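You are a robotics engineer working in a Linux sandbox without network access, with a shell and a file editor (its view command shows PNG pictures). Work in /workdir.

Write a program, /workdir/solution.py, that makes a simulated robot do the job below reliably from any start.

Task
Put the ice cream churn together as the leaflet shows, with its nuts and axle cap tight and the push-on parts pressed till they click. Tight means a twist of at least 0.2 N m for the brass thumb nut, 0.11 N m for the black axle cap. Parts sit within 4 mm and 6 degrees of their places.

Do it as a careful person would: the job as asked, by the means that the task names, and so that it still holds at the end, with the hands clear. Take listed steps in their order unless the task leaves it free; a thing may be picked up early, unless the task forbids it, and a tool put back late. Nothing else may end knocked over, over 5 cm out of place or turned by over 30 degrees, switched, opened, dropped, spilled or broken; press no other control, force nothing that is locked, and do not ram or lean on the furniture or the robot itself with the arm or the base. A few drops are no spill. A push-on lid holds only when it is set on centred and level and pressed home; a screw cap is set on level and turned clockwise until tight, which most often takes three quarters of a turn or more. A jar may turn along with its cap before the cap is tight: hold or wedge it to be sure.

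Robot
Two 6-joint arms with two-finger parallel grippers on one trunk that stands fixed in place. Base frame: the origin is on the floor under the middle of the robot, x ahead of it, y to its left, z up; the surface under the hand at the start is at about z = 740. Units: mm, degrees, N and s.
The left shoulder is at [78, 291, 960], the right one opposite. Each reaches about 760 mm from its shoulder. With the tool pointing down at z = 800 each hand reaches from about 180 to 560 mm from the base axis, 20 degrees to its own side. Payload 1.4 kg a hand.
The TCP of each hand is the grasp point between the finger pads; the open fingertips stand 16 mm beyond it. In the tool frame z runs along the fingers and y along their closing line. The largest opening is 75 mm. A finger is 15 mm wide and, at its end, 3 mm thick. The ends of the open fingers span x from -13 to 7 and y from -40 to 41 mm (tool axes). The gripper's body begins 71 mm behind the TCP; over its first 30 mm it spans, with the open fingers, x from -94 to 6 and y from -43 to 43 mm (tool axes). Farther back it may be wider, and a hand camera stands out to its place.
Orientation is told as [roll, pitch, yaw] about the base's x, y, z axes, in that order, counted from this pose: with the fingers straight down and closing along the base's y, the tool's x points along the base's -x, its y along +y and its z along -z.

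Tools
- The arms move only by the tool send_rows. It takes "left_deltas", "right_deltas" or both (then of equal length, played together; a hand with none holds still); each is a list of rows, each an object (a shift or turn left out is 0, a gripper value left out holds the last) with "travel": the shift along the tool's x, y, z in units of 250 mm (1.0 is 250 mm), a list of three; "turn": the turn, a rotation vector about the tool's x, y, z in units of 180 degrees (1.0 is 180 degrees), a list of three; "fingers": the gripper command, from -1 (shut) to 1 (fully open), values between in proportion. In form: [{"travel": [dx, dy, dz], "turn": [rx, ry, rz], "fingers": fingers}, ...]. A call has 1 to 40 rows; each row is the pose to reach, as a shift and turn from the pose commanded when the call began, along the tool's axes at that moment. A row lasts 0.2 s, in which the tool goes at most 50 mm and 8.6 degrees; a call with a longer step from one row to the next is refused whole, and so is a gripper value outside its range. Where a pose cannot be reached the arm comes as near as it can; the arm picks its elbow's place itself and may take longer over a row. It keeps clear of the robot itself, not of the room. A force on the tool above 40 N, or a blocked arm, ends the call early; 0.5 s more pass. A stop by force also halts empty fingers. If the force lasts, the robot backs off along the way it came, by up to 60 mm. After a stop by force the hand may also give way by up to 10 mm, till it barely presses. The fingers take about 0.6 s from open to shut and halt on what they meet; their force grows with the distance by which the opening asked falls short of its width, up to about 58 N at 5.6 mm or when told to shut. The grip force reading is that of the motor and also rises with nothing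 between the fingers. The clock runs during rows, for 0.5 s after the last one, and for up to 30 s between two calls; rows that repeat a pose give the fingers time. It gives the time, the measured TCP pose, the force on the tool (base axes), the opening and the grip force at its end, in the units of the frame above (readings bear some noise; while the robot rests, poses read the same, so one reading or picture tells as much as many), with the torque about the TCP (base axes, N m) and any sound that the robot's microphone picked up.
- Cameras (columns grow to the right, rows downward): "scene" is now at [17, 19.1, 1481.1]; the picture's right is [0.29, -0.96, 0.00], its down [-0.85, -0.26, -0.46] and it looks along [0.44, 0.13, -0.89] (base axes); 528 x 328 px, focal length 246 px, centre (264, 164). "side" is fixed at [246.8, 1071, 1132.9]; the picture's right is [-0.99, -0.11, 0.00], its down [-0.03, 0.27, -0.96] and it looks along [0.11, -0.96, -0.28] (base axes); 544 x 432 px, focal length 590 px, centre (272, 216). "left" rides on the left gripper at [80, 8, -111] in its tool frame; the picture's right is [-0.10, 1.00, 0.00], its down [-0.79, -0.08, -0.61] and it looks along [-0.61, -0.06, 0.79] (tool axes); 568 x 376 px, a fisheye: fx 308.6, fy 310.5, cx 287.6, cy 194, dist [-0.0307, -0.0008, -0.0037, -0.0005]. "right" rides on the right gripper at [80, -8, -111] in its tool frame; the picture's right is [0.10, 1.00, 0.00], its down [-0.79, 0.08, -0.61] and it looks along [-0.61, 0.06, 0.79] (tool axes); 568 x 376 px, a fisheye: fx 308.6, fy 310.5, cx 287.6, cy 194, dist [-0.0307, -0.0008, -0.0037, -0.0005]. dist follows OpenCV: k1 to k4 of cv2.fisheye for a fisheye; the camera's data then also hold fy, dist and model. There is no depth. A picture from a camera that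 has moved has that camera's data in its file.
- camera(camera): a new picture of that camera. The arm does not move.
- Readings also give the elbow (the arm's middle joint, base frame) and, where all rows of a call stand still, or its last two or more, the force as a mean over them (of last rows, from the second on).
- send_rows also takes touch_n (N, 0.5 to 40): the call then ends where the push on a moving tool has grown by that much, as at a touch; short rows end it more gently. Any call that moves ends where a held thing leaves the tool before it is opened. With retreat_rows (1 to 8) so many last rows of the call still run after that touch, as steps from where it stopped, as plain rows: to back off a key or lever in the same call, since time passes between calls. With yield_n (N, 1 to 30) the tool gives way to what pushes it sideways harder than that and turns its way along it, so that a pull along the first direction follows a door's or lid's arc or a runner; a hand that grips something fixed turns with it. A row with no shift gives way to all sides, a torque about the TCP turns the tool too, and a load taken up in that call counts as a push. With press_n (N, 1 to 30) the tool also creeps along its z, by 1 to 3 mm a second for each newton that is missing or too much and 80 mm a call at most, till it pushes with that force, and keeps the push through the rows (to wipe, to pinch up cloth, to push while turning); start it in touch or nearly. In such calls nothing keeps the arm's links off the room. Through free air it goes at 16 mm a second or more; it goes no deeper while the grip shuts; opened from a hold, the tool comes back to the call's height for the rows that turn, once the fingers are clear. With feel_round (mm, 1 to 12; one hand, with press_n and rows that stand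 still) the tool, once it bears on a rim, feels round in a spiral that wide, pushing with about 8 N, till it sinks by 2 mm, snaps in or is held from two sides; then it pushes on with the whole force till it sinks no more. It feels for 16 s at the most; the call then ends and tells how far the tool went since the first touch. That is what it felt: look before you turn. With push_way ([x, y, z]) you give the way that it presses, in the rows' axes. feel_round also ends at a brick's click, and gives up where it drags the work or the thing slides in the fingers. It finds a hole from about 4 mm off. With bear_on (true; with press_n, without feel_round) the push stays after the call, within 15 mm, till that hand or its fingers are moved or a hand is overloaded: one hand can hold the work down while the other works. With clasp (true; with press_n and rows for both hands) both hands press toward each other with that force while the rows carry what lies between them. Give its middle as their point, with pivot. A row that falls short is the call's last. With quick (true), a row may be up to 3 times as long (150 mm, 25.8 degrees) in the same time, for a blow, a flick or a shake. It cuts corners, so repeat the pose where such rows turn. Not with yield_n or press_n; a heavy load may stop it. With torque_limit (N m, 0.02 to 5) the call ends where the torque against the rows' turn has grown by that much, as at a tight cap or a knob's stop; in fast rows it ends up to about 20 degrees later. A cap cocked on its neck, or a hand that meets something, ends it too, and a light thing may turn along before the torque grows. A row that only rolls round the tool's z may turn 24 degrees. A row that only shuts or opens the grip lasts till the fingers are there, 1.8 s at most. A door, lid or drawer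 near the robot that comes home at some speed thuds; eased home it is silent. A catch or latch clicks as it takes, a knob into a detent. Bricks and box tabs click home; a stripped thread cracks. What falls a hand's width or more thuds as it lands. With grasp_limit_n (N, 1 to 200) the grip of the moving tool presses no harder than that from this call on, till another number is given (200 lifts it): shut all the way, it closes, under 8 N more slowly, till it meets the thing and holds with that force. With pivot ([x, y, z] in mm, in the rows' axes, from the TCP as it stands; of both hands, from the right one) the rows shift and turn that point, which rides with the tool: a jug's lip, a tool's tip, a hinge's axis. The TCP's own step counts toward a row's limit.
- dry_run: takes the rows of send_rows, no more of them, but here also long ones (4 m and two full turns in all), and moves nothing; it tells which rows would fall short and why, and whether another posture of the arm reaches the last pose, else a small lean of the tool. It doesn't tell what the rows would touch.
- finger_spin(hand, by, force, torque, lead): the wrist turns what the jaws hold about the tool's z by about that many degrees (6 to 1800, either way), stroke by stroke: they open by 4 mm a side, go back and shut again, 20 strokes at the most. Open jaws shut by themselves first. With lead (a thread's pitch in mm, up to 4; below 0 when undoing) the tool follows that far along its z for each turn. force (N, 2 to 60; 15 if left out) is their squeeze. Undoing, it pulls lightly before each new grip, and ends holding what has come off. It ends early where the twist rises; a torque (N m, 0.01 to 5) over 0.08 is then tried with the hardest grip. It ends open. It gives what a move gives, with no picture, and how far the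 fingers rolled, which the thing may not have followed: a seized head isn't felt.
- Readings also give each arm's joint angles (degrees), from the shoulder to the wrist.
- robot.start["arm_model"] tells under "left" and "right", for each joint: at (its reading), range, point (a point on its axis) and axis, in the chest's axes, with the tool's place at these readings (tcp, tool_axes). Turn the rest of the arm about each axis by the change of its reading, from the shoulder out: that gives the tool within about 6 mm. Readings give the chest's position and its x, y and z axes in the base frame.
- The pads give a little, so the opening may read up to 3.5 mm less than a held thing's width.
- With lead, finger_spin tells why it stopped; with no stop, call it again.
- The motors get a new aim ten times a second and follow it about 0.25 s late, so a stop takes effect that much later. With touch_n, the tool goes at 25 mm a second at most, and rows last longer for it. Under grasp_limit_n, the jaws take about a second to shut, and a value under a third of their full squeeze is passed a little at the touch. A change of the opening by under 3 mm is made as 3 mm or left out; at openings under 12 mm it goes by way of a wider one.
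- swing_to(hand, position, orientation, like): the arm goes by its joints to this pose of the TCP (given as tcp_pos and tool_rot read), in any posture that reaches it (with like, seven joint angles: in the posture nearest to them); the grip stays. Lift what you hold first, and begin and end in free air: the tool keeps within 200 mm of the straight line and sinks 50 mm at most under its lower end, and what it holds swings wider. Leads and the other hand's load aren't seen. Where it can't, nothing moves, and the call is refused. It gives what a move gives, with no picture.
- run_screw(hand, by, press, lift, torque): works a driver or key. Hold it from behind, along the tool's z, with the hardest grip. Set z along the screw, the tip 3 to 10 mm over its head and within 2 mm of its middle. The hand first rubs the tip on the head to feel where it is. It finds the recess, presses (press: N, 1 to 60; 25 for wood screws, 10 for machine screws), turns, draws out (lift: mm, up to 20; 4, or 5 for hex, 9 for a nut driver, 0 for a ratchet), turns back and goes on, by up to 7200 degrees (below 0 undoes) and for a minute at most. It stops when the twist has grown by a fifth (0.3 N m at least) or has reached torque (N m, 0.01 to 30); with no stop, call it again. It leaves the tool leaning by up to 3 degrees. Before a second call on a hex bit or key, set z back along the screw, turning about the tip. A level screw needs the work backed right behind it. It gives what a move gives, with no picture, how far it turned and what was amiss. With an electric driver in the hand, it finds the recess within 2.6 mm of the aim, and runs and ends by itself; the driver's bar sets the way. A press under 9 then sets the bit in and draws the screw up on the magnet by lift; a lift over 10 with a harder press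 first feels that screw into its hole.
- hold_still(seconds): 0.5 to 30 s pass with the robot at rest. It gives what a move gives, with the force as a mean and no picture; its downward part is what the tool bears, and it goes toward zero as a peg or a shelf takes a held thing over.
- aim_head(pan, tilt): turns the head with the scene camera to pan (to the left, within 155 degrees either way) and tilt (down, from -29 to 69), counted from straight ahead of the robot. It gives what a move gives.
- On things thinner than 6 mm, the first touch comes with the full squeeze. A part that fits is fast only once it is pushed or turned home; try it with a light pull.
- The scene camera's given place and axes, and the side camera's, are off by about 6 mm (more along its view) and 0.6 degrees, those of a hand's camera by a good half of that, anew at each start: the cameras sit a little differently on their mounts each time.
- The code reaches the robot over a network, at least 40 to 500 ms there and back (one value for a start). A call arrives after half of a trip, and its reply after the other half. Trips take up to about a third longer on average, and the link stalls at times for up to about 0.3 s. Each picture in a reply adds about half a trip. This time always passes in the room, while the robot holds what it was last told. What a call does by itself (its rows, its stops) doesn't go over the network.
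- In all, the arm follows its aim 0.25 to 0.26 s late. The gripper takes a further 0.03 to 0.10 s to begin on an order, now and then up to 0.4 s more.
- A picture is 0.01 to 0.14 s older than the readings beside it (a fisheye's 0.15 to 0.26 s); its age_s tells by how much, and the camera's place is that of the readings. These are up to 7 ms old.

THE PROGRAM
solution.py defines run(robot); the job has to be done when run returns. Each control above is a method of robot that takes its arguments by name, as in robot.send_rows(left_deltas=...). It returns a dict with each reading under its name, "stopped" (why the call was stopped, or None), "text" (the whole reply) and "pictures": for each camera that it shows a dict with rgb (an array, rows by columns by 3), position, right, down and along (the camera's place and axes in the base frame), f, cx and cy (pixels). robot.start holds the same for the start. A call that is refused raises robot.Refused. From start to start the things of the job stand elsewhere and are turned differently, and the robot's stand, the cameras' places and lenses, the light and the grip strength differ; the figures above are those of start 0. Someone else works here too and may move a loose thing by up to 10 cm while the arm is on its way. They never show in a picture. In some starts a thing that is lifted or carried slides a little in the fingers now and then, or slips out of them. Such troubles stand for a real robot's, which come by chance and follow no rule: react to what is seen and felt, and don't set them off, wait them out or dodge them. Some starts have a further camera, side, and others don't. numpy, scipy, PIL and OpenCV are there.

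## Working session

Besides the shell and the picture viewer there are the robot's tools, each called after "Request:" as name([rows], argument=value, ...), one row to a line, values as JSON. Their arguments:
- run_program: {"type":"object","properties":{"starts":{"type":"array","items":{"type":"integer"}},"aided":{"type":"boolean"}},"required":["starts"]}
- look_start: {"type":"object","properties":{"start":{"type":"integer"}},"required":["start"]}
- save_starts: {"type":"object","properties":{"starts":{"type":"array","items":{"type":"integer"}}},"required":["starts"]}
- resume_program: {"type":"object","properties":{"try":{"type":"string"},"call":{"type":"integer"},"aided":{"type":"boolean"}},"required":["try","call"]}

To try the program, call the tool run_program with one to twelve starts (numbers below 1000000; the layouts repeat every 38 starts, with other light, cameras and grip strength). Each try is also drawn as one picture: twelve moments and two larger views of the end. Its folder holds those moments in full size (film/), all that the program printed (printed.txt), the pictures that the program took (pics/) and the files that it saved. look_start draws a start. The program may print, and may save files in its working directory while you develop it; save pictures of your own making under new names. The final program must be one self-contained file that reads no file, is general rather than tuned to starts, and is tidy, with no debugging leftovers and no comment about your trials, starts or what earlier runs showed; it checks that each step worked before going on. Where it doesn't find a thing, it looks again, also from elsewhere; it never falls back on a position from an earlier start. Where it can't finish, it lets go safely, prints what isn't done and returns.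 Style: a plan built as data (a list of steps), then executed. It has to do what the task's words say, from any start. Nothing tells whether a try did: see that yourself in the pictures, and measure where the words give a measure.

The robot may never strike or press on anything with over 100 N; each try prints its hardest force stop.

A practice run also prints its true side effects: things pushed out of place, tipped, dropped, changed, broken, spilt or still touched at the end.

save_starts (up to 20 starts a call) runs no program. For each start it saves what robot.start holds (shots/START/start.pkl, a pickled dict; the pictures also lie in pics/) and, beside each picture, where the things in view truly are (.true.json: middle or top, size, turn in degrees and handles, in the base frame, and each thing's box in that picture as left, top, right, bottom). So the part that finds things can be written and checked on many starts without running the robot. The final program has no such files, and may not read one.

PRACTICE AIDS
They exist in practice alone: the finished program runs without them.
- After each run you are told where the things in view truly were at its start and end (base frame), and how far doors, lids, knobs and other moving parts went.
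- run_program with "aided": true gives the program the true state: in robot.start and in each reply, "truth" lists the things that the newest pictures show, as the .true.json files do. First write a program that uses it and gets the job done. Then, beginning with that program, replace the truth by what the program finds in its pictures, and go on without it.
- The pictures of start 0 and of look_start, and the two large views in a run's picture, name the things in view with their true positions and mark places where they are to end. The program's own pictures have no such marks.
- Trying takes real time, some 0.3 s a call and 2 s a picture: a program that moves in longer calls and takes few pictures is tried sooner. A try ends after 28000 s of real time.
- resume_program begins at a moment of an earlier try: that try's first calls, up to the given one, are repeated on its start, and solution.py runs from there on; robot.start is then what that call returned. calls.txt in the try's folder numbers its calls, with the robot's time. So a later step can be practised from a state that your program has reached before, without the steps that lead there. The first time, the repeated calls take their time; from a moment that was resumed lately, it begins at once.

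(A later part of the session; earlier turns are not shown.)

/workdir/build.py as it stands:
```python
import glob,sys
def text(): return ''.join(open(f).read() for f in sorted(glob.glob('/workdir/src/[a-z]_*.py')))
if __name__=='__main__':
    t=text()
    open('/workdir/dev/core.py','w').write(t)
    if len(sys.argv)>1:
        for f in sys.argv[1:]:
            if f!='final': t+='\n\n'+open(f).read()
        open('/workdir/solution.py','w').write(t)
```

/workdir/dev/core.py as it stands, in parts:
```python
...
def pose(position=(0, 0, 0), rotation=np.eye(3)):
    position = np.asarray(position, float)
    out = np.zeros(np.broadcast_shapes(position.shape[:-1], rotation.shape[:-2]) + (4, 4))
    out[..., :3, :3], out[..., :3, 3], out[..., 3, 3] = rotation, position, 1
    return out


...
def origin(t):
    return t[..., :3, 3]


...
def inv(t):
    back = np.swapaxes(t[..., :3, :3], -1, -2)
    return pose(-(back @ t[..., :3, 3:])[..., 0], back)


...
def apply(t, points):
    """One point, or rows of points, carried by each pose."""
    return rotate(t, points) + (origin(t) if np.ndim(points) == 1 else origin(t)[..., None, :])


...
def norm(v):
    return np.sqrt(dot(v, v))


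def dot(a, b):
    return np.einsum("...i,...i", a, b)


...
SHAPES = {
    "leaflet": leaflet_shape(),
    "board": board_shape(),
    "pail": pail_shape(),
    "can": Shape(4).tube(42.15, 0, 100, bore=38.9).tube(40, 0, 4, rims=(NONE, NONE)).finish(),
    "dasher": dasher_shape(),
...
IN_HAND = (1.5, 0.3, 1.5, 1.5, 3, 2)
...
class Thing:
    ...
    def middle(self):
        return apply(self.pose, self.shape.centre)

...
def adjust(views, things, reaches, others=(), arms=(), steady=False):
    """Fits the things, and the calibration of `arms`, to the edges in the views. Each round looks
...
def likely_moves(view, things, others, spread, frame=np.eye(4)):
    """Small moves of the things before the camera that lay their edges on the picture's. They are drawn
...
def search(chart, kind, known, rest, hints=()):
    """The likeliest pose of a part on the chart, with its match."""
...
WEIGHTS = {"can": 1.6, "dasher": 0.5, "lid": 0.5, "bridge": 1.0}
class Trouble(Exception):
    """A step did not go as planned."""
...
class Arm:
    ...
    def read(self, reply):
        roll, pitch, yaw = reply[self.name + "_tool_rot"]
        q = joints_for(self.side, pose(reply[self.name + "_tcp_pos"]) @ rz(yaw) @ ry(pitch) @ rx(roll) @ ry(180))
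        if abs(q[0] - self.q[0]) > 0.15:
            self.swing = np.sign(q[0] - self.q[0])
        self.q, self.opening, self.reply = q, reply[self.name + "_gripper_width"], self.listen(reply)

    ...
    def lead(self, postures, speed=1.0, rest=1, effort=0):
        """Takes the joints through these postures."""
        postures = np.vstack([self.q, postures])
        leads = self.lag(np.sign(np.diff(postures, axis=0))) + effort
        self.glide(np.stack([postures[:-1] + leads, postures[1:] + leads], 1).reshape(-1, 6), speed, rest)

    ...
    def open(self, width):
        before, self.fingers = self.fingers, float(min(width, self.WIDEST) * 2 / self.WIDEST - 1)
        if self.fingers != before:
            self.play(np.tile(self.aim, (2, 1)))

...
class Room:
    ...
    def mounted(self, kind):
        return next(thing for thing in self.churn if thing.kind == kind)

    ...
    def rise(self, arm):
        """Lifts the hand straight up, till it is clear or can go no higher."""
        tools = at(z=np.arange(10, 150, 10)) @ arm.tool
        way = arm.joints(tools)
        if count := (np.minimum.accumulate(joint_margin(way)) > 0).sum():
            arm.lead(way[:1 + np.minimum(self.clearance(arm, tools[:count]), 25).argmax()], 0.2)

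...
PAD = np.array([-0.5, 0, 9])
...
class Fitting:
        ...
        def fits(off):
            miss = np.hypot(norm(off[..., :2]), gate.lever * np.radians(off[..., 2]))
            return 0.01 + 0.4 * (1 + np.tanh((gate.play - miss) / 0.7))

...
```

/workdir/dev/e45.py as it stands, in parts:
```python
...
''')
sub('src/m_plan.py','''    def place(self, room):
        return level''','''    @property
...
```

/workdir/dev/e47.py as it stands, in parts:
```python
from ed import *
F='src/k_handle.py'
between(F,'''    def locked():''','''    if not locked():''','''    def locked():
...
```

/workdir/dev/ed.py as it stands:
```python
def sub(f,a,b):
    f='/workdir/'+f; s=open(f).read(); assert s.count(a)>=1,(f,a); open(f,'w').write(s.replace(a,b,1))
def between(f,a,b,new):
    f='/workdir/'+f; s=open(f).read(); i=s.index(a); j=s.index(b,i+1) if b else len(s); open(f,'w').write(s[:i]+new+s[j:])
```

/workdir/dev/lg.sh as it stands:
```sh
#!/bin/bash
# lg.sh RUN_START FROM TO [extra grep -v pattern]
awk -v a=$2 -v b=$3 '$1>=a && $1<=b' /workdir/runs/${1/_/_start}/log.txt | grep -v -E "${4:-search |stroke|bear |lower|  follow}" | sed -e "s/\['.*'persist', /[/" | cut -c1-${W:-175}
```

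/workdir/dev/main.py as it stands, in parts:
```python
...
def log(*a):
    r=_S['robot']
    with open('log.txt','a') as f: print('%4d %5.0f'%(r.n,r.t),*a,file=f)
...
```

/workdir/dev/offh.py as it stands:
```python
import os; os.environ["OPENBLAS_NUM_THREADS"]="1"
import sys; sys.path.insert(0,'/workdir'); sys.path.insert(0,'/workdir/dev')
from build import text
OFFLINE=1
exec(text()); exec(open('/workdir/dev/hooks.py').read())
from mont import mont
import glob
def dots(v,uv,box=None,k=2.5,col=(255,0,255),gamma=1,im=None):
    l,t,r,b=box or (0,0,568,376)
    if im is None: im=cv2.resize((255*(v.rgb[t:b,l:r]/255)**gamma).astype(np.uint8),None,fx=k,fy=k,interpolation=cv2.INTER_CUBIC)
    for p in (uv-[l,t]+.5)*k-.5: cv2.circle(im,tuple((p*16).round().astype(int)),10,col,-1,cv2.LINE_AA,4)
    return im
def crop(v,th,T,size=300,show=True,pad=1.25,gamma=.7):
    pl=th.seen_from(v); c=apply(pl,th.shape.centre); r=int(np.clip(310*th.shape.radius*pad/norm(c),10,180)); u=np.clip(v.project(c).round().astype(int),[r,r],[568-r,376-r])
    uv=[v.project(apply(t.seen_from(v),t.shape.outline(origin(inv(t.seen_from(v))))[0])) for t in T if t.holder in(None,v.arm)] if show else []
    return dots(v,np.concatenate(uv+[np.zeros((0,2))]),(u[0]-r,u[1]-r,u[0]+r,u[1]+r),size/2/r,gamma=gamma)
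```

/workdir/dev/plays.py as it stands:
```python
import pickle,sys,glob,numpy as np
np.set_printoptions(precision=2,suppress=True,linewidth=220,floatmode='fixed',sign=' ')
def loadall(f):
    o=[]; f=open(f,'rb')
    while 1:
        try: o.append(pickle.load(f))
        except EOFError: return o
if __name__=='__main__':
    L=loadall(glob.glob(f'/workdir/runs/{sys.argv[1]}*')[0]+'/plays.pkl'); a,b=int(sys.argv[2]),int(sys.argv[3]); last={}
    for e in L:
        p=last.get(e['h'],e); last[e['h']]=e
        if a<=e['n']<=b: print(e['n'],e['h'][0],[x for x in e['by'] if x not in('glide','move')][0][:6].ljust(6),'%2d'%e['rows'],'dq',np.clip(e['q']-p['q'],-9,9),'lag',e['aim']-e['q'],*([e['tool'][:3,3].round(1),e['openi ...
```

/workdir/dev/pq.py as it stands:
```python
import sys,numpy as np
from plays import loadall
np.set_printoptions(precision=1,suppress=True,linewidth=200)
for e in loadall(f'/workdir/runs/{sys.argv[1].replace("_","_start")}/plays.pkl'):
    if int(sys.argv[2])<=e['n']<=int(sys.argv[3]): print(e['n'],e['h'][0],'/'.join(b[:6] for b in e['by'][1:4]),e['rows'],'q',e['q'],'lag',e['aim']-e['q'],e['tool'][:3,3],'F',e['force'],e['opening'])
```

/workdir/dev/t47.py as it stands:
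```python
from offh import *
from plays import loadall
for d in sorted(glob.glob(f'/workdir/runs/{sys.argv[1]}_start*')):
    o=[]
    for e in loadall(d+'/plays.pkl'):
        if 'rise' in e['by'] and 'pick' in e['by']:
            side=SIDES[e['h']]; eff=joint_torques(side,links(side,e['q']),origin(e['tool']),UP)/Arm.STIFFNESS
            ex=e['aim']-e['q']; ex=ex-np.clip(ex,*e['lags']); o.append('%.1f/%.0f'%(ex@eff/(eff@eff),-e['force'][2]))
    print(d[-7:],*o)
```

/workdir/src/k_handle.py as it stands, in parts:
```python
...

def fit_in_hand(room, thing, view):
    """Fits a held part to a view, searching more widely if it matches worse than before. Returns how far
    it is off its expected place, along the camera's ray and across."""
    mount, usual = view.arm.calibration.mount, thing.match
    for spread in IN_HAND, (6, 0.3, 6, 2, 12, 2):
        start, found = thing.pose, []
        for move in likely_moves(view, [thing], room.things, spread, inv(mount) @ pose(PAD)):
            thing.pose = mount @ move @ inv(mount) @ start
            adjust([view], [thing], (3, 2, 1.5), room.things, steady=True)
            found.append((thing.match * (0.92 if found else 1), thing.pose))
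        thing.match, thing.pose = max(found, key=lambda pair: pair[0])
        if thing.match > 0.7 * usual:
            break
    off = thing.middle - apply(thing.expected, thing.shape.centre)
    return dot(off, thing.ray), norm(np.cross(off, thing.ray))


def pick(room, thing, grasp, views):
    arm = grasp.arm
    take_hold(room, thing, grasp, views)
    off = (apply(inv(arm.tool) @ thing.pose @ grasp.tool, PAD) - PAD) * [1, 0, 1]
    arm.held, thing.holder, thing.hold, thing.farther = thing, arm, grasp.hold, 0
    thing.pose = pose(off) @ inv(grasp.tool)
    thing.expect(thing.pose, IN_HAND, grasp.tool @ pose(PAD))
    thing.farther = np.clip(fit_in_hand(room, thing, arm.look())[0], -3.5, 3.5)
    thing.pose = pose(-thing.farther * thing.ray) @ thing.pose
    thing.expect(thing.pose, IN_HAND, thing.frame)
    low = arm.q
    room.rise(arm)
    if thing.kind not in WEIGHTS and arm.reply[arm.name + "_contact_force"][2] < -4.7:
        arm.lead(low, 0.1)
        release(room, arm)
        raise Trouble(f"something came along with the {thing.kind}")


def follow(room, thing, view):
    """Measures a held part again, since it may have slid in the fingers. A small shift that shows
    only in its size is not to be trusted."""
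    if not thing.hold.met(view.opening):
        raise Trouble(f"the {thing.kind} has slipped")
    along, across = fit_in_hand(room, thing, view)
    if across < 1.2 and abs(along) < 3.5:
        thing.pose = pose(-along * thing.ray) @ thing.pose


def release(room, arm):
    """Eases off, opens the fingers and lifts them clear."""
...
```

View /workdir/runs/036_start52/film.png

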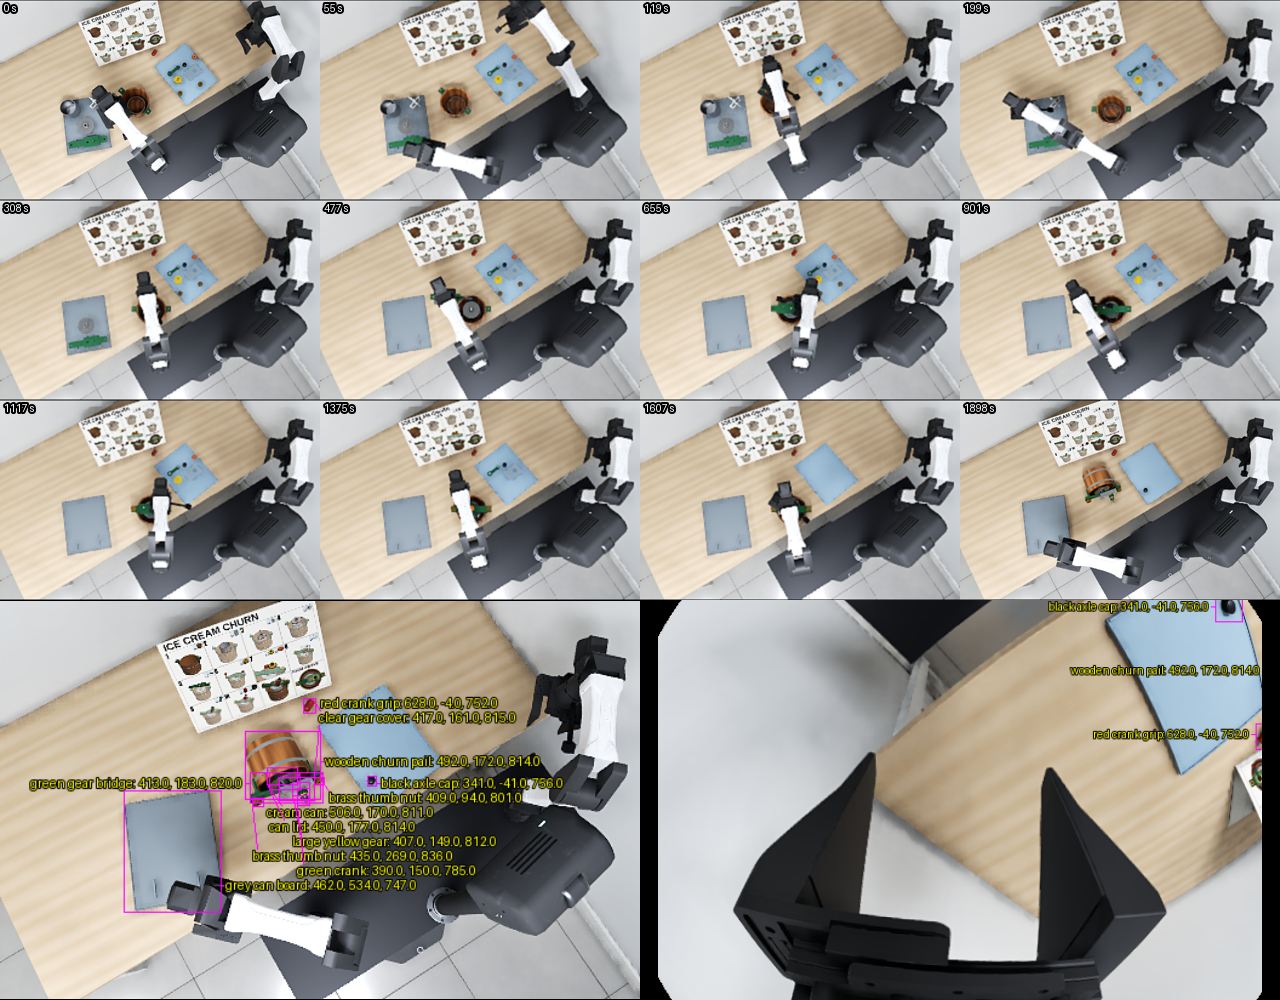

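```bash
cd /workdir/dev && python3 pq.py 036_52 914 953 | cut -c1-170; python3 fv.py 036_52 915 923 946 950
```

```text
914 l bear/g/poke 5 q [ 18.7  -3.6 117.9  49.7 105.7  43.4] lag [-0.1  1.2  0.8  0.8 -0.3 -0.1] [ 336.7  222.3  938.4] F [-0.7, -0.1, 4.0] 22.3
916 l relax/poke/g 4 q [ 18.8  -3.7 117.8  49.6 105.7  43.4] lag [-0.2  0.1 -0.2 -0.1  0.1 -0.0] [ 336.9  221.7  939.8] F [-1.0, 0.8, 0.7] 22.3
917 l lead/poke/g 4 q [ 18.9  -4.9 117.7  49.9 105.7  43.5] lag [-0.1 -0.7 -0.1 -0.4  0.1 -0.2] [ 336.9  221.4  946.0] F [0.9, -0.3, -1.4] 22.3
918 l lead/move/settle 11 q [ 18.7  -3.4 116.6  50.1 105.0  44.3] lag [ 0.1  0.3 -0.6  0.2 -0.2  0.3] [ 340.5  218.1  943.9] F [-2.8, 0.8, -1.8] 22.3
919 l lead/move/settle 6 q [ 18.8  -4.0 116.7  50.3 104.8  44.4] lag [-0.1 -0.6 -0.3  0.1 -0.2 -0.2] [ 339.2  217.9  946.1] F [0.2, -0.3, 0.1] 22.3
920 l lead/move/settle 7 q [ 18.9  -3.7 116.7  50.1 105.0  44.4] lag [-0.1  0.4 -0.2 -0.5  0.5 -0.0] [ 340.1  217.7  944.9] F [-0.9, 1.1, -0.1] 22.3
921 l lead/poke/g 10 q [ 18.9  -1.5 116.7  49.8 105.0  44.5] lag [-0.0  0.5 -0.1  0.1  0.2 -0.2] [ 340.6  217.4  934.9] F [-1.4, 0.5, -1.6] 22.3
922 l bear/g/poke 5 q [ 18.8  -1.5 116.7  49.8 104.9  44.5] lag [ 0.1  0.9  0.8  0.7 -0.2 -0.1] [ 340.4  217.8  934.5] F [-1.1, 0.3, 3.2] 22.3
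925 l lead/move/settle 29 q [  14.3    1.2  113.3   52.5   98.3   40.3] lag [-0.8  1.2 -0.9 -2.2  0.9 -0.2] [ 344.0  222.9  935.2] F [-4.8, -2.1, 1.6] 22.1
926 l lead/move/settle 20 q [  14.2    1.5  113.0   52.8   98.1   40.2] lag [-0.9  1.1  0.1 -3.6  1.9  0.1] [ 344.0  222.5  935.1] F [-4.0, -2.2, 5.5] 22.1
928 l lead/move/settle 24 q [  13.9    1.6  112.9   52.9   97.8   40.2] lag [-0.8  1.2 -0.1 -3.5  2.3  0.1] [ 344.2  223.3  935.1] F [-5.2, -3.1, 4.2] 22.1
930 l lead/move/settle 26 q [  14.2    1.8  112.7   53.1   97.9   40.3] lag [-0.5  1.2 -0.1 -3.7  2.8  0.5] [ 344.4  223.9  934.9] F [-5.5, -2.9, 5.4] 22.1
932 l lead/move/settle 29 q [  14.5    1.8  112.8   53.2   98.1   40.4] lag [-0.6  1.3  0.6 -4.2  2.6  0.0] [ 343.6  222.7  934.6] F [-5.8, -2.3, 5.5] 22.1
933 l lead/poke/g 20 q [  14.6    2.8  111.8   54.3   97.9   40.4] lag [-0.4  2.8  0.8 -1.8  0.8  0.1] [ 343.0  221.7  934.3] F [-4.8, -1.3, 10.4] 22.1
934 l bear/g/poke 4 q [  14.6    2.8  111.7   54.4   97.9   40.4] lag [-0.3  1.7  0.9 -0.6  1.0  0.1] [ 342.9  221.8  934.6] F [-2.6, -0.7, 8.1] 22.1
937 l lead/move/settle 36 q [  13.3    1.2  113.2   52.5   97.1   40.3] lag [-1.1  0.1  0.5 -4.2  3.6  0.1] [ 343.3  221.2  935.7] F [-1.7, -5.0, 5.5] 22.3
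939 l lead/move/settle 31 q [  12.8    1.7  112.9   52.1   97.6   40.1] lag [-1.0  1.5  0.2 -4.0  2.7  0.3] [ 347.6  224.9  935.1] F [-4.9, -3.9, 6.8] 22.3
941 l lead/move/settle 24 q [  13.1    1.9  112.8   52.3   97.9   40.2] lag [-0.7  1.5  1.0 -4.3  2.7  0.0] [ 347.6  225.3  934.8] F [-2.2, -2.8, 8.1] 22.3
942 l lead/move/settle 20 q [  13.2    1.6  113.0   52.0   98.0   40.2] lag [-0.5  0.8  0.9 -4.2  2.9  0.0] [ 347.6  225.1  935.0] F [-1.5, -2.5, 8.9] 22.3
943 l lead/move/settle 20 q [  13.4    1.8  112.8   52.2   98.2   40.2] lag [-0.6  1.7  0.2 -4.3  3.0  0.1] [ 347.6  224.9  934.9] F [-5.1, -0.9, 7.3] 22.3
944 l lead/poke/g 21 q [  13.4    3.1  111.6   53.6   98.2   40.2] lag [-0.4  3.0  1.3 -2.5  1.1  0.1] [ 347.4  224.6  934.2] F [-4.5, -0.9, 11.1] 22.3
945 l bear/g/poke 4 q [  13.4    3.0  111.6   53.6   98.2   40.2] lag [-0.4  2.1  1.2 -0.9  1.8  0.1] [ 347.2  224.8  934.4] F [-3.1, -1.2, 10.1] 22.3
947 l relax/free_h/recove 12 q [  13.4    3.0  111.5   53.7   98.1   40.3] lag [-0.4  0.5  0.2 -1.1  1.1 -0.0] [ 347.6  224.5  934.9] F [-1.2, -0.7, 3.2] 22.3
948 l lead/rise/free_h 6 q [  13.6    3.6  108.8   59.8   99.2   40.8] lag [-0.0 -1.9 -4.1  0.8  1.1 -0.1] [ 335.9  229.3  943.3] F [-1.1, 0.6, -15.7] 22.3
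949 l lead/move/go 20 q [ 49.5  43.9  93.2  23.6  90.1   5.3] lag [ 0.2  0.7 -0.0 -1.1  0.4 -0.7] [349.6 -45.8 771.8] F [-1.7, 2.0, 0.7] 22.5
951 l lead/slide/put_do 9 q [  49.8   38.3  106.1   10.9   88.5    4.8] lag [ 0.3 -0.5  0.6  0.5 -0.4 -0.4] [333.8 -37.5 767.5] F [1.6, -1.3, -0.7] 22.5
952 l bear/g/put_do 7 q [  49.5   38.4  106.1   10.8   88.8    4.9] lag [-0.1  1.6  0.7  0.7  0.8 -0.1] [334.2 -37.0 766.6] F [-1.1, -0.2, 6.7] 22.5
953 l relax/releas/g 4 q [  49.4   38.3  106.1   10.6   88.7    4.9] lag [-0.3  0.6  0.1 -0.9  1.0  0.0] [335.0 -37.2 767.4] F [-1.0, 0.5, 1.0] 22.5
915 [('pail', 0.54, 285), ('bridge', 0.24, 225), ('cover', 0.49, 161), ('cap', 0.45, 49)]
923 [('pail', 0.56, 263), ('bridge', 0.22, 225), ('cover', 0.49, 157), ('cap', 0.34, 49)]
946 [('pail', 0.24, 191), ('bridge', 0.14, 226), ('cover', 0.14, 153), ('cap', 0.37, 49)]
950 [('cap', 0.57, 49)]
```

View /workdir/v/a.png

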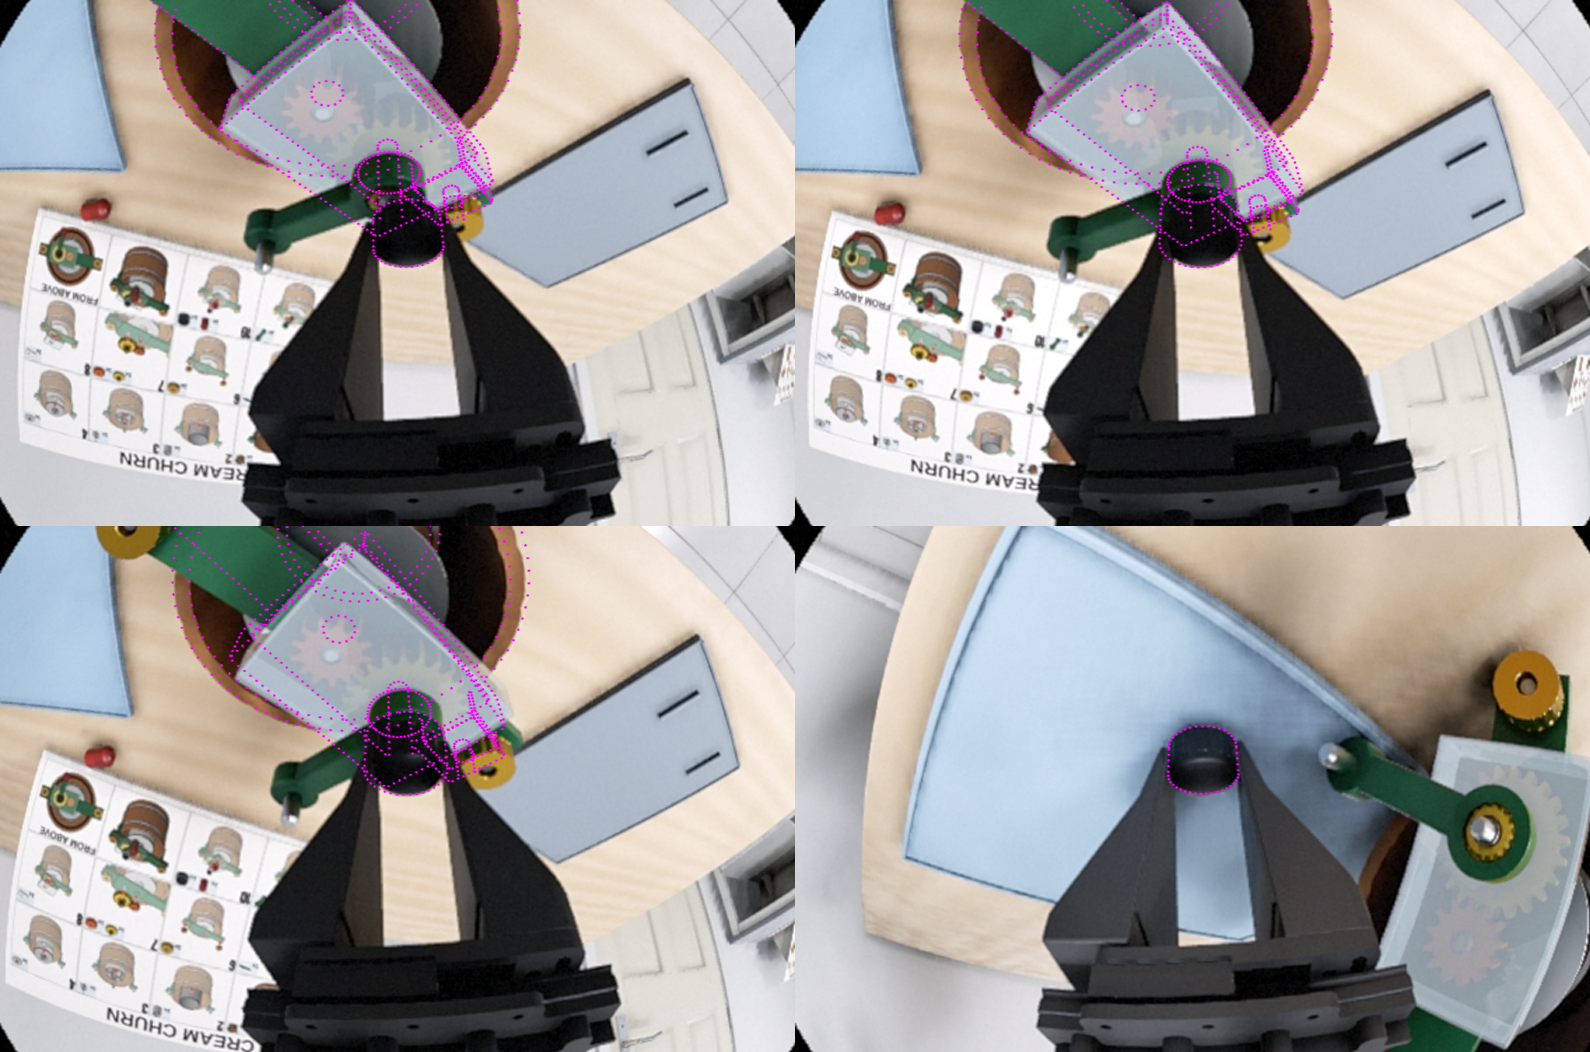

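```bash
cd /workdir && python3 - <<'E'
import glob,re,numpy as np
for d in sorted(glob.glob('runs/03[3-6]*')):
    L=open(d+'/log.txt').read().split('\n'); part=''
    for i,l in enumerate(L):
        if '==' in l: part=l.split('==')[1].split('cpu')[0]
        m=re.search(r'follow \[(.*)\] m (.*)',l)
        if m:
            v=np.array(m[1].split(),float)
            if np.linalg.norm(v[:3])>3.5: print(d[5:],l[:5],part,v,m[2],'|',L[i+1][11:125])
E
```

```text
Traceback (most recent call last):
  File "<stdin>", line 3, in <module>
FileNotFoundError: [Errno 2] No such file or directory: 'runs/033_start34/log.txt'
```

```bash
cd /workdir && cat > dev/slides.py <<'E'
import glob,re,numpy as np,sys
for f in sorted(glob.glob(f'/workdir/runs/{sys.argv[1]}*/log.txt')):
    L=open(f).read().split('\n'); part=''
    for i,l in enumerate(L):
        if '==' in l: part=l.split('==')[1].split('cpu')[0]
        m=re.search(r'follow \[(.*)\] m (.*)',l)
        if m:
            v=np.array(m[1].split(),float)
            if np.linalg.norm(v[:3])>3.5: print(f[14:-8].replace('start',''),l[:5],part,v[[0,2,4]],m[2],'|',re.sub(' +',' ',L[i+1][11:])[:95])
E
python3 dev/slides.py '03[2-6]'
```

```text
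032_15  145   fit can  [ 3.5  1.5 -3.3] 0.51 |  approach can (385.8 78.3 910.8 y0 t1.9 m0.51) T(385 78 908 y115 t2) drift [-0.7 0. 0.3 -0.1 -0
032_19  758   fit lid  [-6.1  1.3 -8.1] 0.22 |  poke aim [ 0. -0. 0.] got [-24.9 -13.3 -0.6 4. ] tilt 0.3 m 0.22/0.44 T(322 -38 863 y-65 t28)
032_19  775   fit lid  [-2.6 -4.4 -5.5] 0.19 |  poke aim [ 0. -0.2 0. ] got [-19.9 -18.9 2.2 8.4] tilt 2.0 m 0.19/0.44 T(316 -43 862 y-61 t30)
032_19  793   fit lid  [  5.2   1.7 -11. ] 0.25 | !! trouble the churn is not where it was ['carry_out', 'run', 'entries', 'poke', 'align']
032_8  936   fit cap  [14.1 -4.5  1.8] 0.42 |  poke aim [0.2 0. 0. ] got [ 6.3 12.4 -4.4 0.1] tilt 2.3 m 0.42/0.36 T(349 55 923 y8 t0)
034_1  115   fit can  [1.6 3.8 0.2] 0.51 |  approach can (361.1 77.3 901.2 y-30 t3.0 m0.51) T(360 78 900 y145 t3) drift [-0. -0.2 0.6 0. 0
034_1 1040   fit grip  [-3.8 -0.7  1. ] 0.36 |  approach grip (355.5 -14.7 955.9 y-162 t1.9 m0.36) T(355 -13 957 y-85 t4) drift [ 0.3 1. 0.1 -
034_19  121   fit can  [2.1 4.7 2.3] 0.63 |  poke aim [0.1 0. 0. ] got [-0.8 1.9 -6.4 1.1] tilt 1.7 m 0.63/0.49 T(381 20 801 y-109 t2)
034_19  161   fit dasher  [ 3.1 -1.9 -2.5] 0.52 |  approach dasher (381.8 18.7 935.7 y-19 t3.8 m0.52) T(383 18 935 y-109 t4) drift [-0.5 -2.3 -0.
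034_7 1133   fit grip  [ -6.3 -14.1  -2.3] 0.11 |  said ['stops so far: 1, the hardest at 81 N']
035_10  854   fit cover  [ 1.2  4.5 -0.4] 0.45 |  approach cover (425.8 26.5 935.0 y-162 t0.2 m0.45) T(423 28 935 y-162 t0) drift [ 1.1 2.4 -0.8
035_28  488   fit lid  [ 0.8  4.1 -1.5] 0.58 |  approach lid (364.6 157.7 911.0 y106 t1.7 m0.58) T(367 157 909 y16 t2) drift [-0. 0.8 -0.1 -0.
035_28  497   fit lid  [ 0.1  6.5 -0.4] 0.58 |  poke aim [0. 0. 0.] got [ -1.5 -3.1 -15.8 0.1] tilt 1.5 m 0.58/0.56 T(365 156 889 y16 t1)
035_3  290   fit bridge  [-1.4  7.3  2.8] 0.48 |  approach bridge (388.2 -3.0 917.4 y-160 t2.5 m0.48) T(389 -4 918 y-160 t2) drift [-0.7 -0.4 0.
035_3  796   fit cover  [ 1.5  6.7 -1.2] 0.50 |  approach cover (371.0 -16.7 931.3 y-160 t0.5 m0.50) T(371 -17 931 y-160 t1) drift [-0.4 -0.6 -
035_30  817   fit cap  [6.  9.5 7. ] 0.24 |  poke aim [-0.2 -0.1 0. ] got [ -1.4 6.1 -14.6 0.1] tilt 7.8 m 0.24/0.44 T(317 201 923 y-60 t0)
035_31  330   fit bridge  [ 0.1  6.1 -1.6] 0.54 |  approach bridge (375.8 6.9 915.8 y-143 t1.8 m0.54) T(378 6 916 y-143 t2) drift [-0.6 -0.5 0.7 
035_34  717   fit cover  [ 2.5  4.9 -3.2] 0.34 |  approach cover (390.2 15.3 934.9 y61 t3.1 m0.34) T(391 15 935 y61 t3) drift [-0. -1.1 -0.3 0.2
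035_34 1046   fit grip  [ 9.8 -0.3 -0.5] 0.12 |  poke aim [-31.7 -0.1 1.3] got [-14. 2.1 5.1 1.5] tilt 4.5 m 0.12/0.50 T(410 26 934 y31 t40)
035_34 1064   fit grip  [-4.   1.5 -1.1] 0.11 |  poke aim [-31.8 0. 23.8] got [-23.6 4.2 0.6 22.1] tilt 5.8 m 0.11/0.40 T(406 32 936 y64 t65)
035_34 1081   fit grip  [-6.3 -1.3  0.6] 0.00 | Traceback (most recent call last):
036_3  931   fit grip  [2.9 2.2 7.3] 0.28 |  approach grip (351.6 33.7 952.6 y54 t6.7 m0.28) T(353 33 953 y136 t8) drift [ 0.5 0.1 0.5 -0. 
036_52  923   fit cap  [ 12.7 -17.1  -5.2] 0.34 |  poke aim [0.1 0.1 0. ] got [-15. 8.6 5.7 0.1] tilt 4.9 m 0.34/0.39 T(346 221 923 y-16 t0)
036_52  950   fit cap  [-11.8  19.6   3.8] 0.52 |  bear 1.5 [337.6 -40.5 748.7] [-1.1, -0.2, 6.7] 22.5
036_55  111   fit can  [ 1.2  4.2 -1.4] 0.47 |  approach can (375.4 26.7 906.5 y-69 t1.4 m0.47) T(375 26 904 y-164 t1) drift [ 0.2 -0. 0.3 -0.
036_56 1072   fit cap  [5.3 6.6 1. ] 0.40 |  approach cap (374.8 5.0 932.6 y80 t1.7 m0.40) T(370 8 938 y140 t1) drift [-1. 0. 0.3 0.1 0.1 0
036_56 1081   fit cap  [-5.1 -6.7 -2.2] 0.33 |  poke aim [1.6 5.8 0. ] got [ 9.6 6. -1.5 -0.1] tilt 2.9 m 0.33/0.44 T(359 4 928 y141 t1)
036_58  110   fit can  [1.9 6.4 0. ] 0.46 |  approach can (375.0 44.5 899.8 y-88 t3.5 m0.46) T(374 46 900 y-173 t4) drift [-0.5 -0.1 0.2 -0
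```

```bash
cd /workdir/dev && cat > t50.py <<'E'
from fv import *
for d in sorted(glob.glob('/workdir/runs/03[456]*')):
    try: F=loadall(d+'/fits.pkl')
    except Exception: continue
    G={}
    for f in F:
        if f['by']=='fit_in_hand': G.setdefault(f['views'][-1]['n'],[]).append([t for t in f['things'] if t['fit']][0])
    for n,L in G.items():
        c=SHAPES[L[0]['kind']].centre; m=[t['match']*(.92 if i%2 else 1) for i,t in enumerate(L)]; b=np.argmax(m)
        off=norm(apply(L[b]['pose'],c)-apply(L[0]['pose'],c))
        if off>2: print(d[14:],n,L[0]['kind'],'%.1f'%off,' '.join('%.2f'%t['match'] for t in L))
E
python3 t50.py
```

```text
034_start0 100 can 2.9 0.20 0.53
034_start0 768 crank 3.9 0.15 0.46
034_start1 115 can 5.8 0.12 0.55
034_start1 484 nut 4.6 0.29 0.46
034_start1 1036 grip 4.0 0.22 0.25 0.27 0.25
034_start1 1040 grip 3.8 0.16 0.39
034_start15 132 can 2.2 0.16 0.48
034_start15 337 nut 4.4 0.21 0.23 0.24 0.26
034_start15 833 crank 3.7 0.16 0.34 0.34 0.35
034_start15 866 crank 6.4 0.17 0.31 0.32 0.36
034_start15 898 crank 5.1 0.14 0.28 0.30 0.37
034_start15 956 crank 5.4 0.08 0.34 0.34 0.35
034_start15 989 crank 5.0 0.12 0.47
034_start15 1036 crank 4.2 0.17 0.32 0.34 0.41
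034_start19 121 can 4.3 0.14 0.68
034_start19 161 dasher 2.4 0.32 0.57
034_start19 826 crank 3.1 0.29 0.52
034_start27 107 can 2.3 0.18 0.48
034_start27 453 nut 2.8 0.22 0.38
034_start27 469 nut 2.4 0.26 0.48
034_start30 103 can 3.3 0.21 0.60
034_start37 173 dasher 2.0 0.23 0.26 0.27 0.35
034_start37 198 dasher 2.5 0.40 0.44
034_start37 854 crank 3.3 0.04 0.31
034_start37 1047 grip 6.5 0.20 0.31 0.33 0.36
034_start4 537 nut 2.9 0.02 0.24 0.23 0.25
034_start4 763 small gear 7.1 0.02 0.47
034_start7 106 can 2.5 0.14 0.49
034_start7 158 dasher 3.1 0.19 0.54
034_start7 995 grip 2.7 0.35 0.40
034_start7 1133 grip 15.2 0.01 0.07 0.06 0.12
035_start10 107 can 3.2 0.17 0.42 0.48 0.46
035_start10 187 dasher 2.1 0.45 0.50
035_start10 351 nut 3.0 0.20 0.37
035_start10 854 cover 4.1 0.10 0.49
035_start10 913 crank 2.5 0.11 0.29 0.30 0.28
035_start13 949 cap 3.4 0.04 0.41 0.40 0.40
035_start13 1110 grip 2.5 0.13 0.34
035_start2 103 can 5.0 0.14 0.49
035_start2 106 can 4.7 0.20 0.62
035_start2 461 dasher 3.6 0.25 0.30
035_start27 109 can 2.0 0.22 0.48
035_start28 488 lid 2.1 0.21 0.63
035_start28 497 lid 6.0 0.14 0.63
035_start3 157 dasher 2.5 0.27 0.32 0.32 0.57
035_start3 290 bridge 4.3 0.20 0.52
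035_start3 796 cover 6.9 0.08 0.54
035_start30 106 can 5.4 0.07 0.54
035_start30 817 cap 11.3 0.23 0.25 0.24 0.26
035_start30 946 grip 2.1 0.39 0.48
035_start31 105 can 2.6 0.16 0.52
035_start31 330 bridge 4.6 0.18 0.58
035_start34 717 cover 6.4 0.03 0.35 0.34 0.33
035_start34 977 grip 2.9 0.05 0.30
035_start34 1046 grip 10.0 0.10 0.10 0.09 0.13
035_start4 729 small gear 7.3 0.02 0.06 0.08 0.46
035_start4 865 crank 4.1 0.13 0.37
035_start7 807 cap 3.4 0.04 0.40 0.40 0.39
036_start10 819 crank 3.8 0.25 0.28 0.30 0.30
036_start3 927 grip 4.3 0.10 0.13 0.11 0.15
036_start3 931 grip 4.1 0.02 0.30
036_start34 806 cover 2.9 0.11 0.32 0.34 0.29
036_start34 1029 grip 20.7 0.29 0.29 0.29 0.38
036_start34 1032 grip 2.5 0.22 0.27
036_start52 158 dasher 4.4 0.30 0.47
036_start52 923 cap 21.2 0.29 0.28 0.29 0.37
036_start52 950 cap 19.4 0.21 0.23 0.28 0.57
036_start54 660 small gear 2.3 0.06 0.38 0.38 0.39
036_start55 107 can 2.3 0.24 0.49
036_start55 111 can 3.6 0.26 0.51
036_start55 737 cover 2.7 0.15 0.43
036_start56 102 can 3.3 0.13 0.37 0.44 0.34
036_start56 671 nut 2.5 0.38 0.42
036_start56 1072 cap 8.2 0.22 0.17 0.25 0.43
036_start56 1081 cap 8.1 0.05 0.10 0.06 0.36
036_start58 110 can 8.5 0.06 0.50
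036_start58 801 crank 2.0 0.32 0.42
036_start61 107 can 3.0 0.19 0.48
036_start61 161 dasher 2.6 0.21 0.63
036_start61 731 cover 2.6 0.12 0.46
```

```bash
cd /workdir/dev && cat > e48.py <<'E'
from ed import *
F='src/k_handle.py'
between(F,'def fit_in_hand','def pick(','''def fit_in_hand(room, thing, view):
    """Fits a held part to a view, searching more widely if it matches worse than before. The farther it
    would have slid, the better it has to match. Returns how far it is off its expected place, along the
    camera's ray and across."""
    mount, usual, found = view.arm.calibration.mount, thing.match, []
    for spread in IN_HAND, (6, 0.3, 6, 2, 12, 2):
        start = thing.pose
        for move in likely_moves(view, [thing], room.things, spread, inv(mount) @ pose(PAD)):
            thing.pose = mount @ move @ inv(mount) @ start
            adjust([view], [thing], (3, 2, 1.5), room.things, steady=True)
            slid = norm(origin((thing.pose - thing.expected) @ thing.frame))
            found.append((thing.match * 0.92 ** len(found) * np.exp(-(slid / 14) ** 2), thing.match, thing.pose))
        _, thing.match, thing.pose = max(found, key=lambda fit: fit[0])
        if thing.match > 0.7 * usual:
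            break
    off = thing.middle - apply(thing.expected, thing.shape.centre)
    return dot(off, thing.ray), norm(np.cross(off, thing.ray))


def lift(room, arm):
    """Lifts the held part, but lets go again if something hangs on to it. A nut or cap that hangs on to
    the churn has caught on its thread."""
    thing, low = arm.held, arm.q
    room.rise(arm)
    if arm.reply[arm.name + "_contact_force"][2] < (-10 if thing.kind in WEIGHTS else -4.7):
        arm.lead(low, 0.1)
        release(room, arm)
        thing.mounted = thing.kind in ("nut", "cap") and thing.middle[2] > room.mounted("pail").middle[2]
        raise Trouble(f"something came along with the {thing.kind}")


''')
between(F,'    low = arm.q\n    room.rise(arm)','def follow','    lift(room, arm)\n\n\n')
sub('src/m_plan.py','''            room.rise(arm)
            set_aside''','''            lift(room, arm)
            set_aside''')
E
python3 e48.py; cd ..; dev/lg.sh 036_10 800 850; grep -B6 -A1 "trouble" runs/036_start34/log.txt | cut -c1-170; python3 dev/t47.py 036 2>&1 | tail -14
```

```text
 807  1715  churn 0.29 pail (456.4 40.0 815.5 y-162 t0.1 m0.48) T(455 42 815 y18 t0) cover (434.6 34.3 888.8 y-162 t0.7 m0.56) T(433 36 888 y-162 t0)
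 807  1715 == 9 crank cpu 64
 807  1715  plan right cost 5.7 hold (0, 0, 7.6) tilt 20 direct
 813  1727  inspect crank (450.6 -180.4 761.5 y-90 t0.5 m0.48) T(450 -178 760 y0 t0)
 813  1727  plan right cost 5.7 hold (0, 0, 7.6) tilt 20 direct
 818  1738  hold crank (450.6 -180.4 761.5 y-90 t1.0 m0.47) T(451 -178 760 y8 t0) lock 0.35 off [-1.38  1.88  0.04] 26.6
 820  1741  picked [-1.1  0.   0.3  1.9 -1.8 -7.6] far -1.5 m 0.30
 820  1741 !! trouble the crank sits badly in the fingers ['carry_out', '__init__', 'easiest']
 820  1741  recover
 823  1748       said ['stopped in row 7 (right hand): the held thing left the tool; the commanded pose is now the measured one']
 825  1750 !! trouble the right arm was stopped: stopped in row 7 (right hand): the held thing left the tool; the commanded pose is now the measured one ['set_aside', 'put_dow
 828  1757  release crank (359.5 -229.9 760.2 y-90 t0.1 m0.30) T(470 -214 760 y-4 t0)
 838  1772  churn 0.45 pail (456.3 40.4 815.5 y-163 t0.2 m0.50) T(455 42 815 y18 t0) cover (434.5 34.7 888.8 y-162 t0.2 m0.62) T(433 36 888 y-162 t0)
 838  1772 == 9 crank cpu 67
 838  1772  plan right cost 3.4 hold (0, 0, 7.6) tilt 25 direct
 850  1796  inspect crank (470.3 -216.7 762.1 y-94 t0.3 m0.47) T(470 -214 760 y-4 t0)
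 850  1796  survey again
 192   363 == 2 lid cpu 33
 192   363  plan left cost 1.9 hold (0, 0, 16.5) tilt 10 direct
 198   373    search lid 0.20 [527. 315. 761.] 
 198   373    search lid 0.24 [510. 208. 794.] lying
 198   373  inspect lid (526.7 314.7 760.8 y-7 t0.3 m0.26) T(601 285 759 y-104 t0)
 198   373  plan left cost 1.9 hold (0, 0, 16.5) tilt 10 direct
 201   377 !! trouble the lid has moved ['persist', 'carry_out', 'fetch', 'pick', 'take_hold']
 201   377  recover
start10 3.3/3 1.6/2 0.0/-0 0.9/2 2.9/3 1.4/1 0.9/2 0.1/1 0.5/2 0.5/2 0.3/1 0.5/2 0.2/1 0.3/2 0.3/1
start13 2.3/4 0.8/2 1.1/2 2.0/3 0.2/2 0.5/2 0.6/2 0.6/2 0.3/2 0.2/1 0.3/1 0.4/2 -0.1/2
start22 1.9/4 0.4/2 0.7/2 0.8/4 0.2/2 0.1/3 0.4/1 0.9/1 0.4/2 0.4/2 0.1/2 0.4/1 0.4/1 0.7/1
_start3 2.6/4 0.0/1 0.8/3 1.1/3 0.8/3 0.4/2 0.2/1 0.2/2 0.7/2 0.4/2 0.5/1 0.2/1
start34 1.1/3 0.4/2 1.8/1 0.8/2 -0.5/2 0.3/2 0.6/1 0.0/2 0.3/2 0.1/2 0.4/1 -0.1/1 0.0/2
start52 1.6/4 1.0/1 1.1/2 2.1/4 2.4/3 1.1/2 0.9/2 0.2/1 0.5/1 0.8/1 0.8/1 0.7/2
start54 1.8/3 1.4/2 1.1/2 2.6/4 0.4/2 0.6/1 0.0/2 0.5/2 1.0/2 1.7/2 0.3/1 0.1/2
start55 1.4/4 0.9/2 0.9/3 1.2/4 0.4/1 1.7/2 0.2/1 0.3/1 0.6/1 0.0/3 0.5/2 0.0/2
start56 1.7/4 3.7/4 -0.2/2 1.3/2 2.2/4 0.7/2 0.5/1 0.1/1 1.3/3 0.5/2 1.1/1 0.9/1 0.7/1 0.0/2
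start58 1.8/4 0.2/2 0.7/2 1.7/3 0.4/2 0.3/3 0.3/2 0.4/2 1.4/1 1.0/2 0.3/2 0.2/1
start59 0.9/3 1.1/1 0.4/2 2.1/3 0.2/2 0.8/2 0.3/2 0.5/1 0.1/1 0.1/1 0.4/2 0.1/1
start61 0.9/4 0.3/1 1.4/2 2.4/4 0.1/3 0.6/2 0.0/2 0.4/2 0.7/1 0.7/1 0.0/2 -0.1/1
```

```bash
cd /workdir && python3 build.py dev/hooks.py dev/main.py && python3 -c "import solution"
```

```text
(no output)
```

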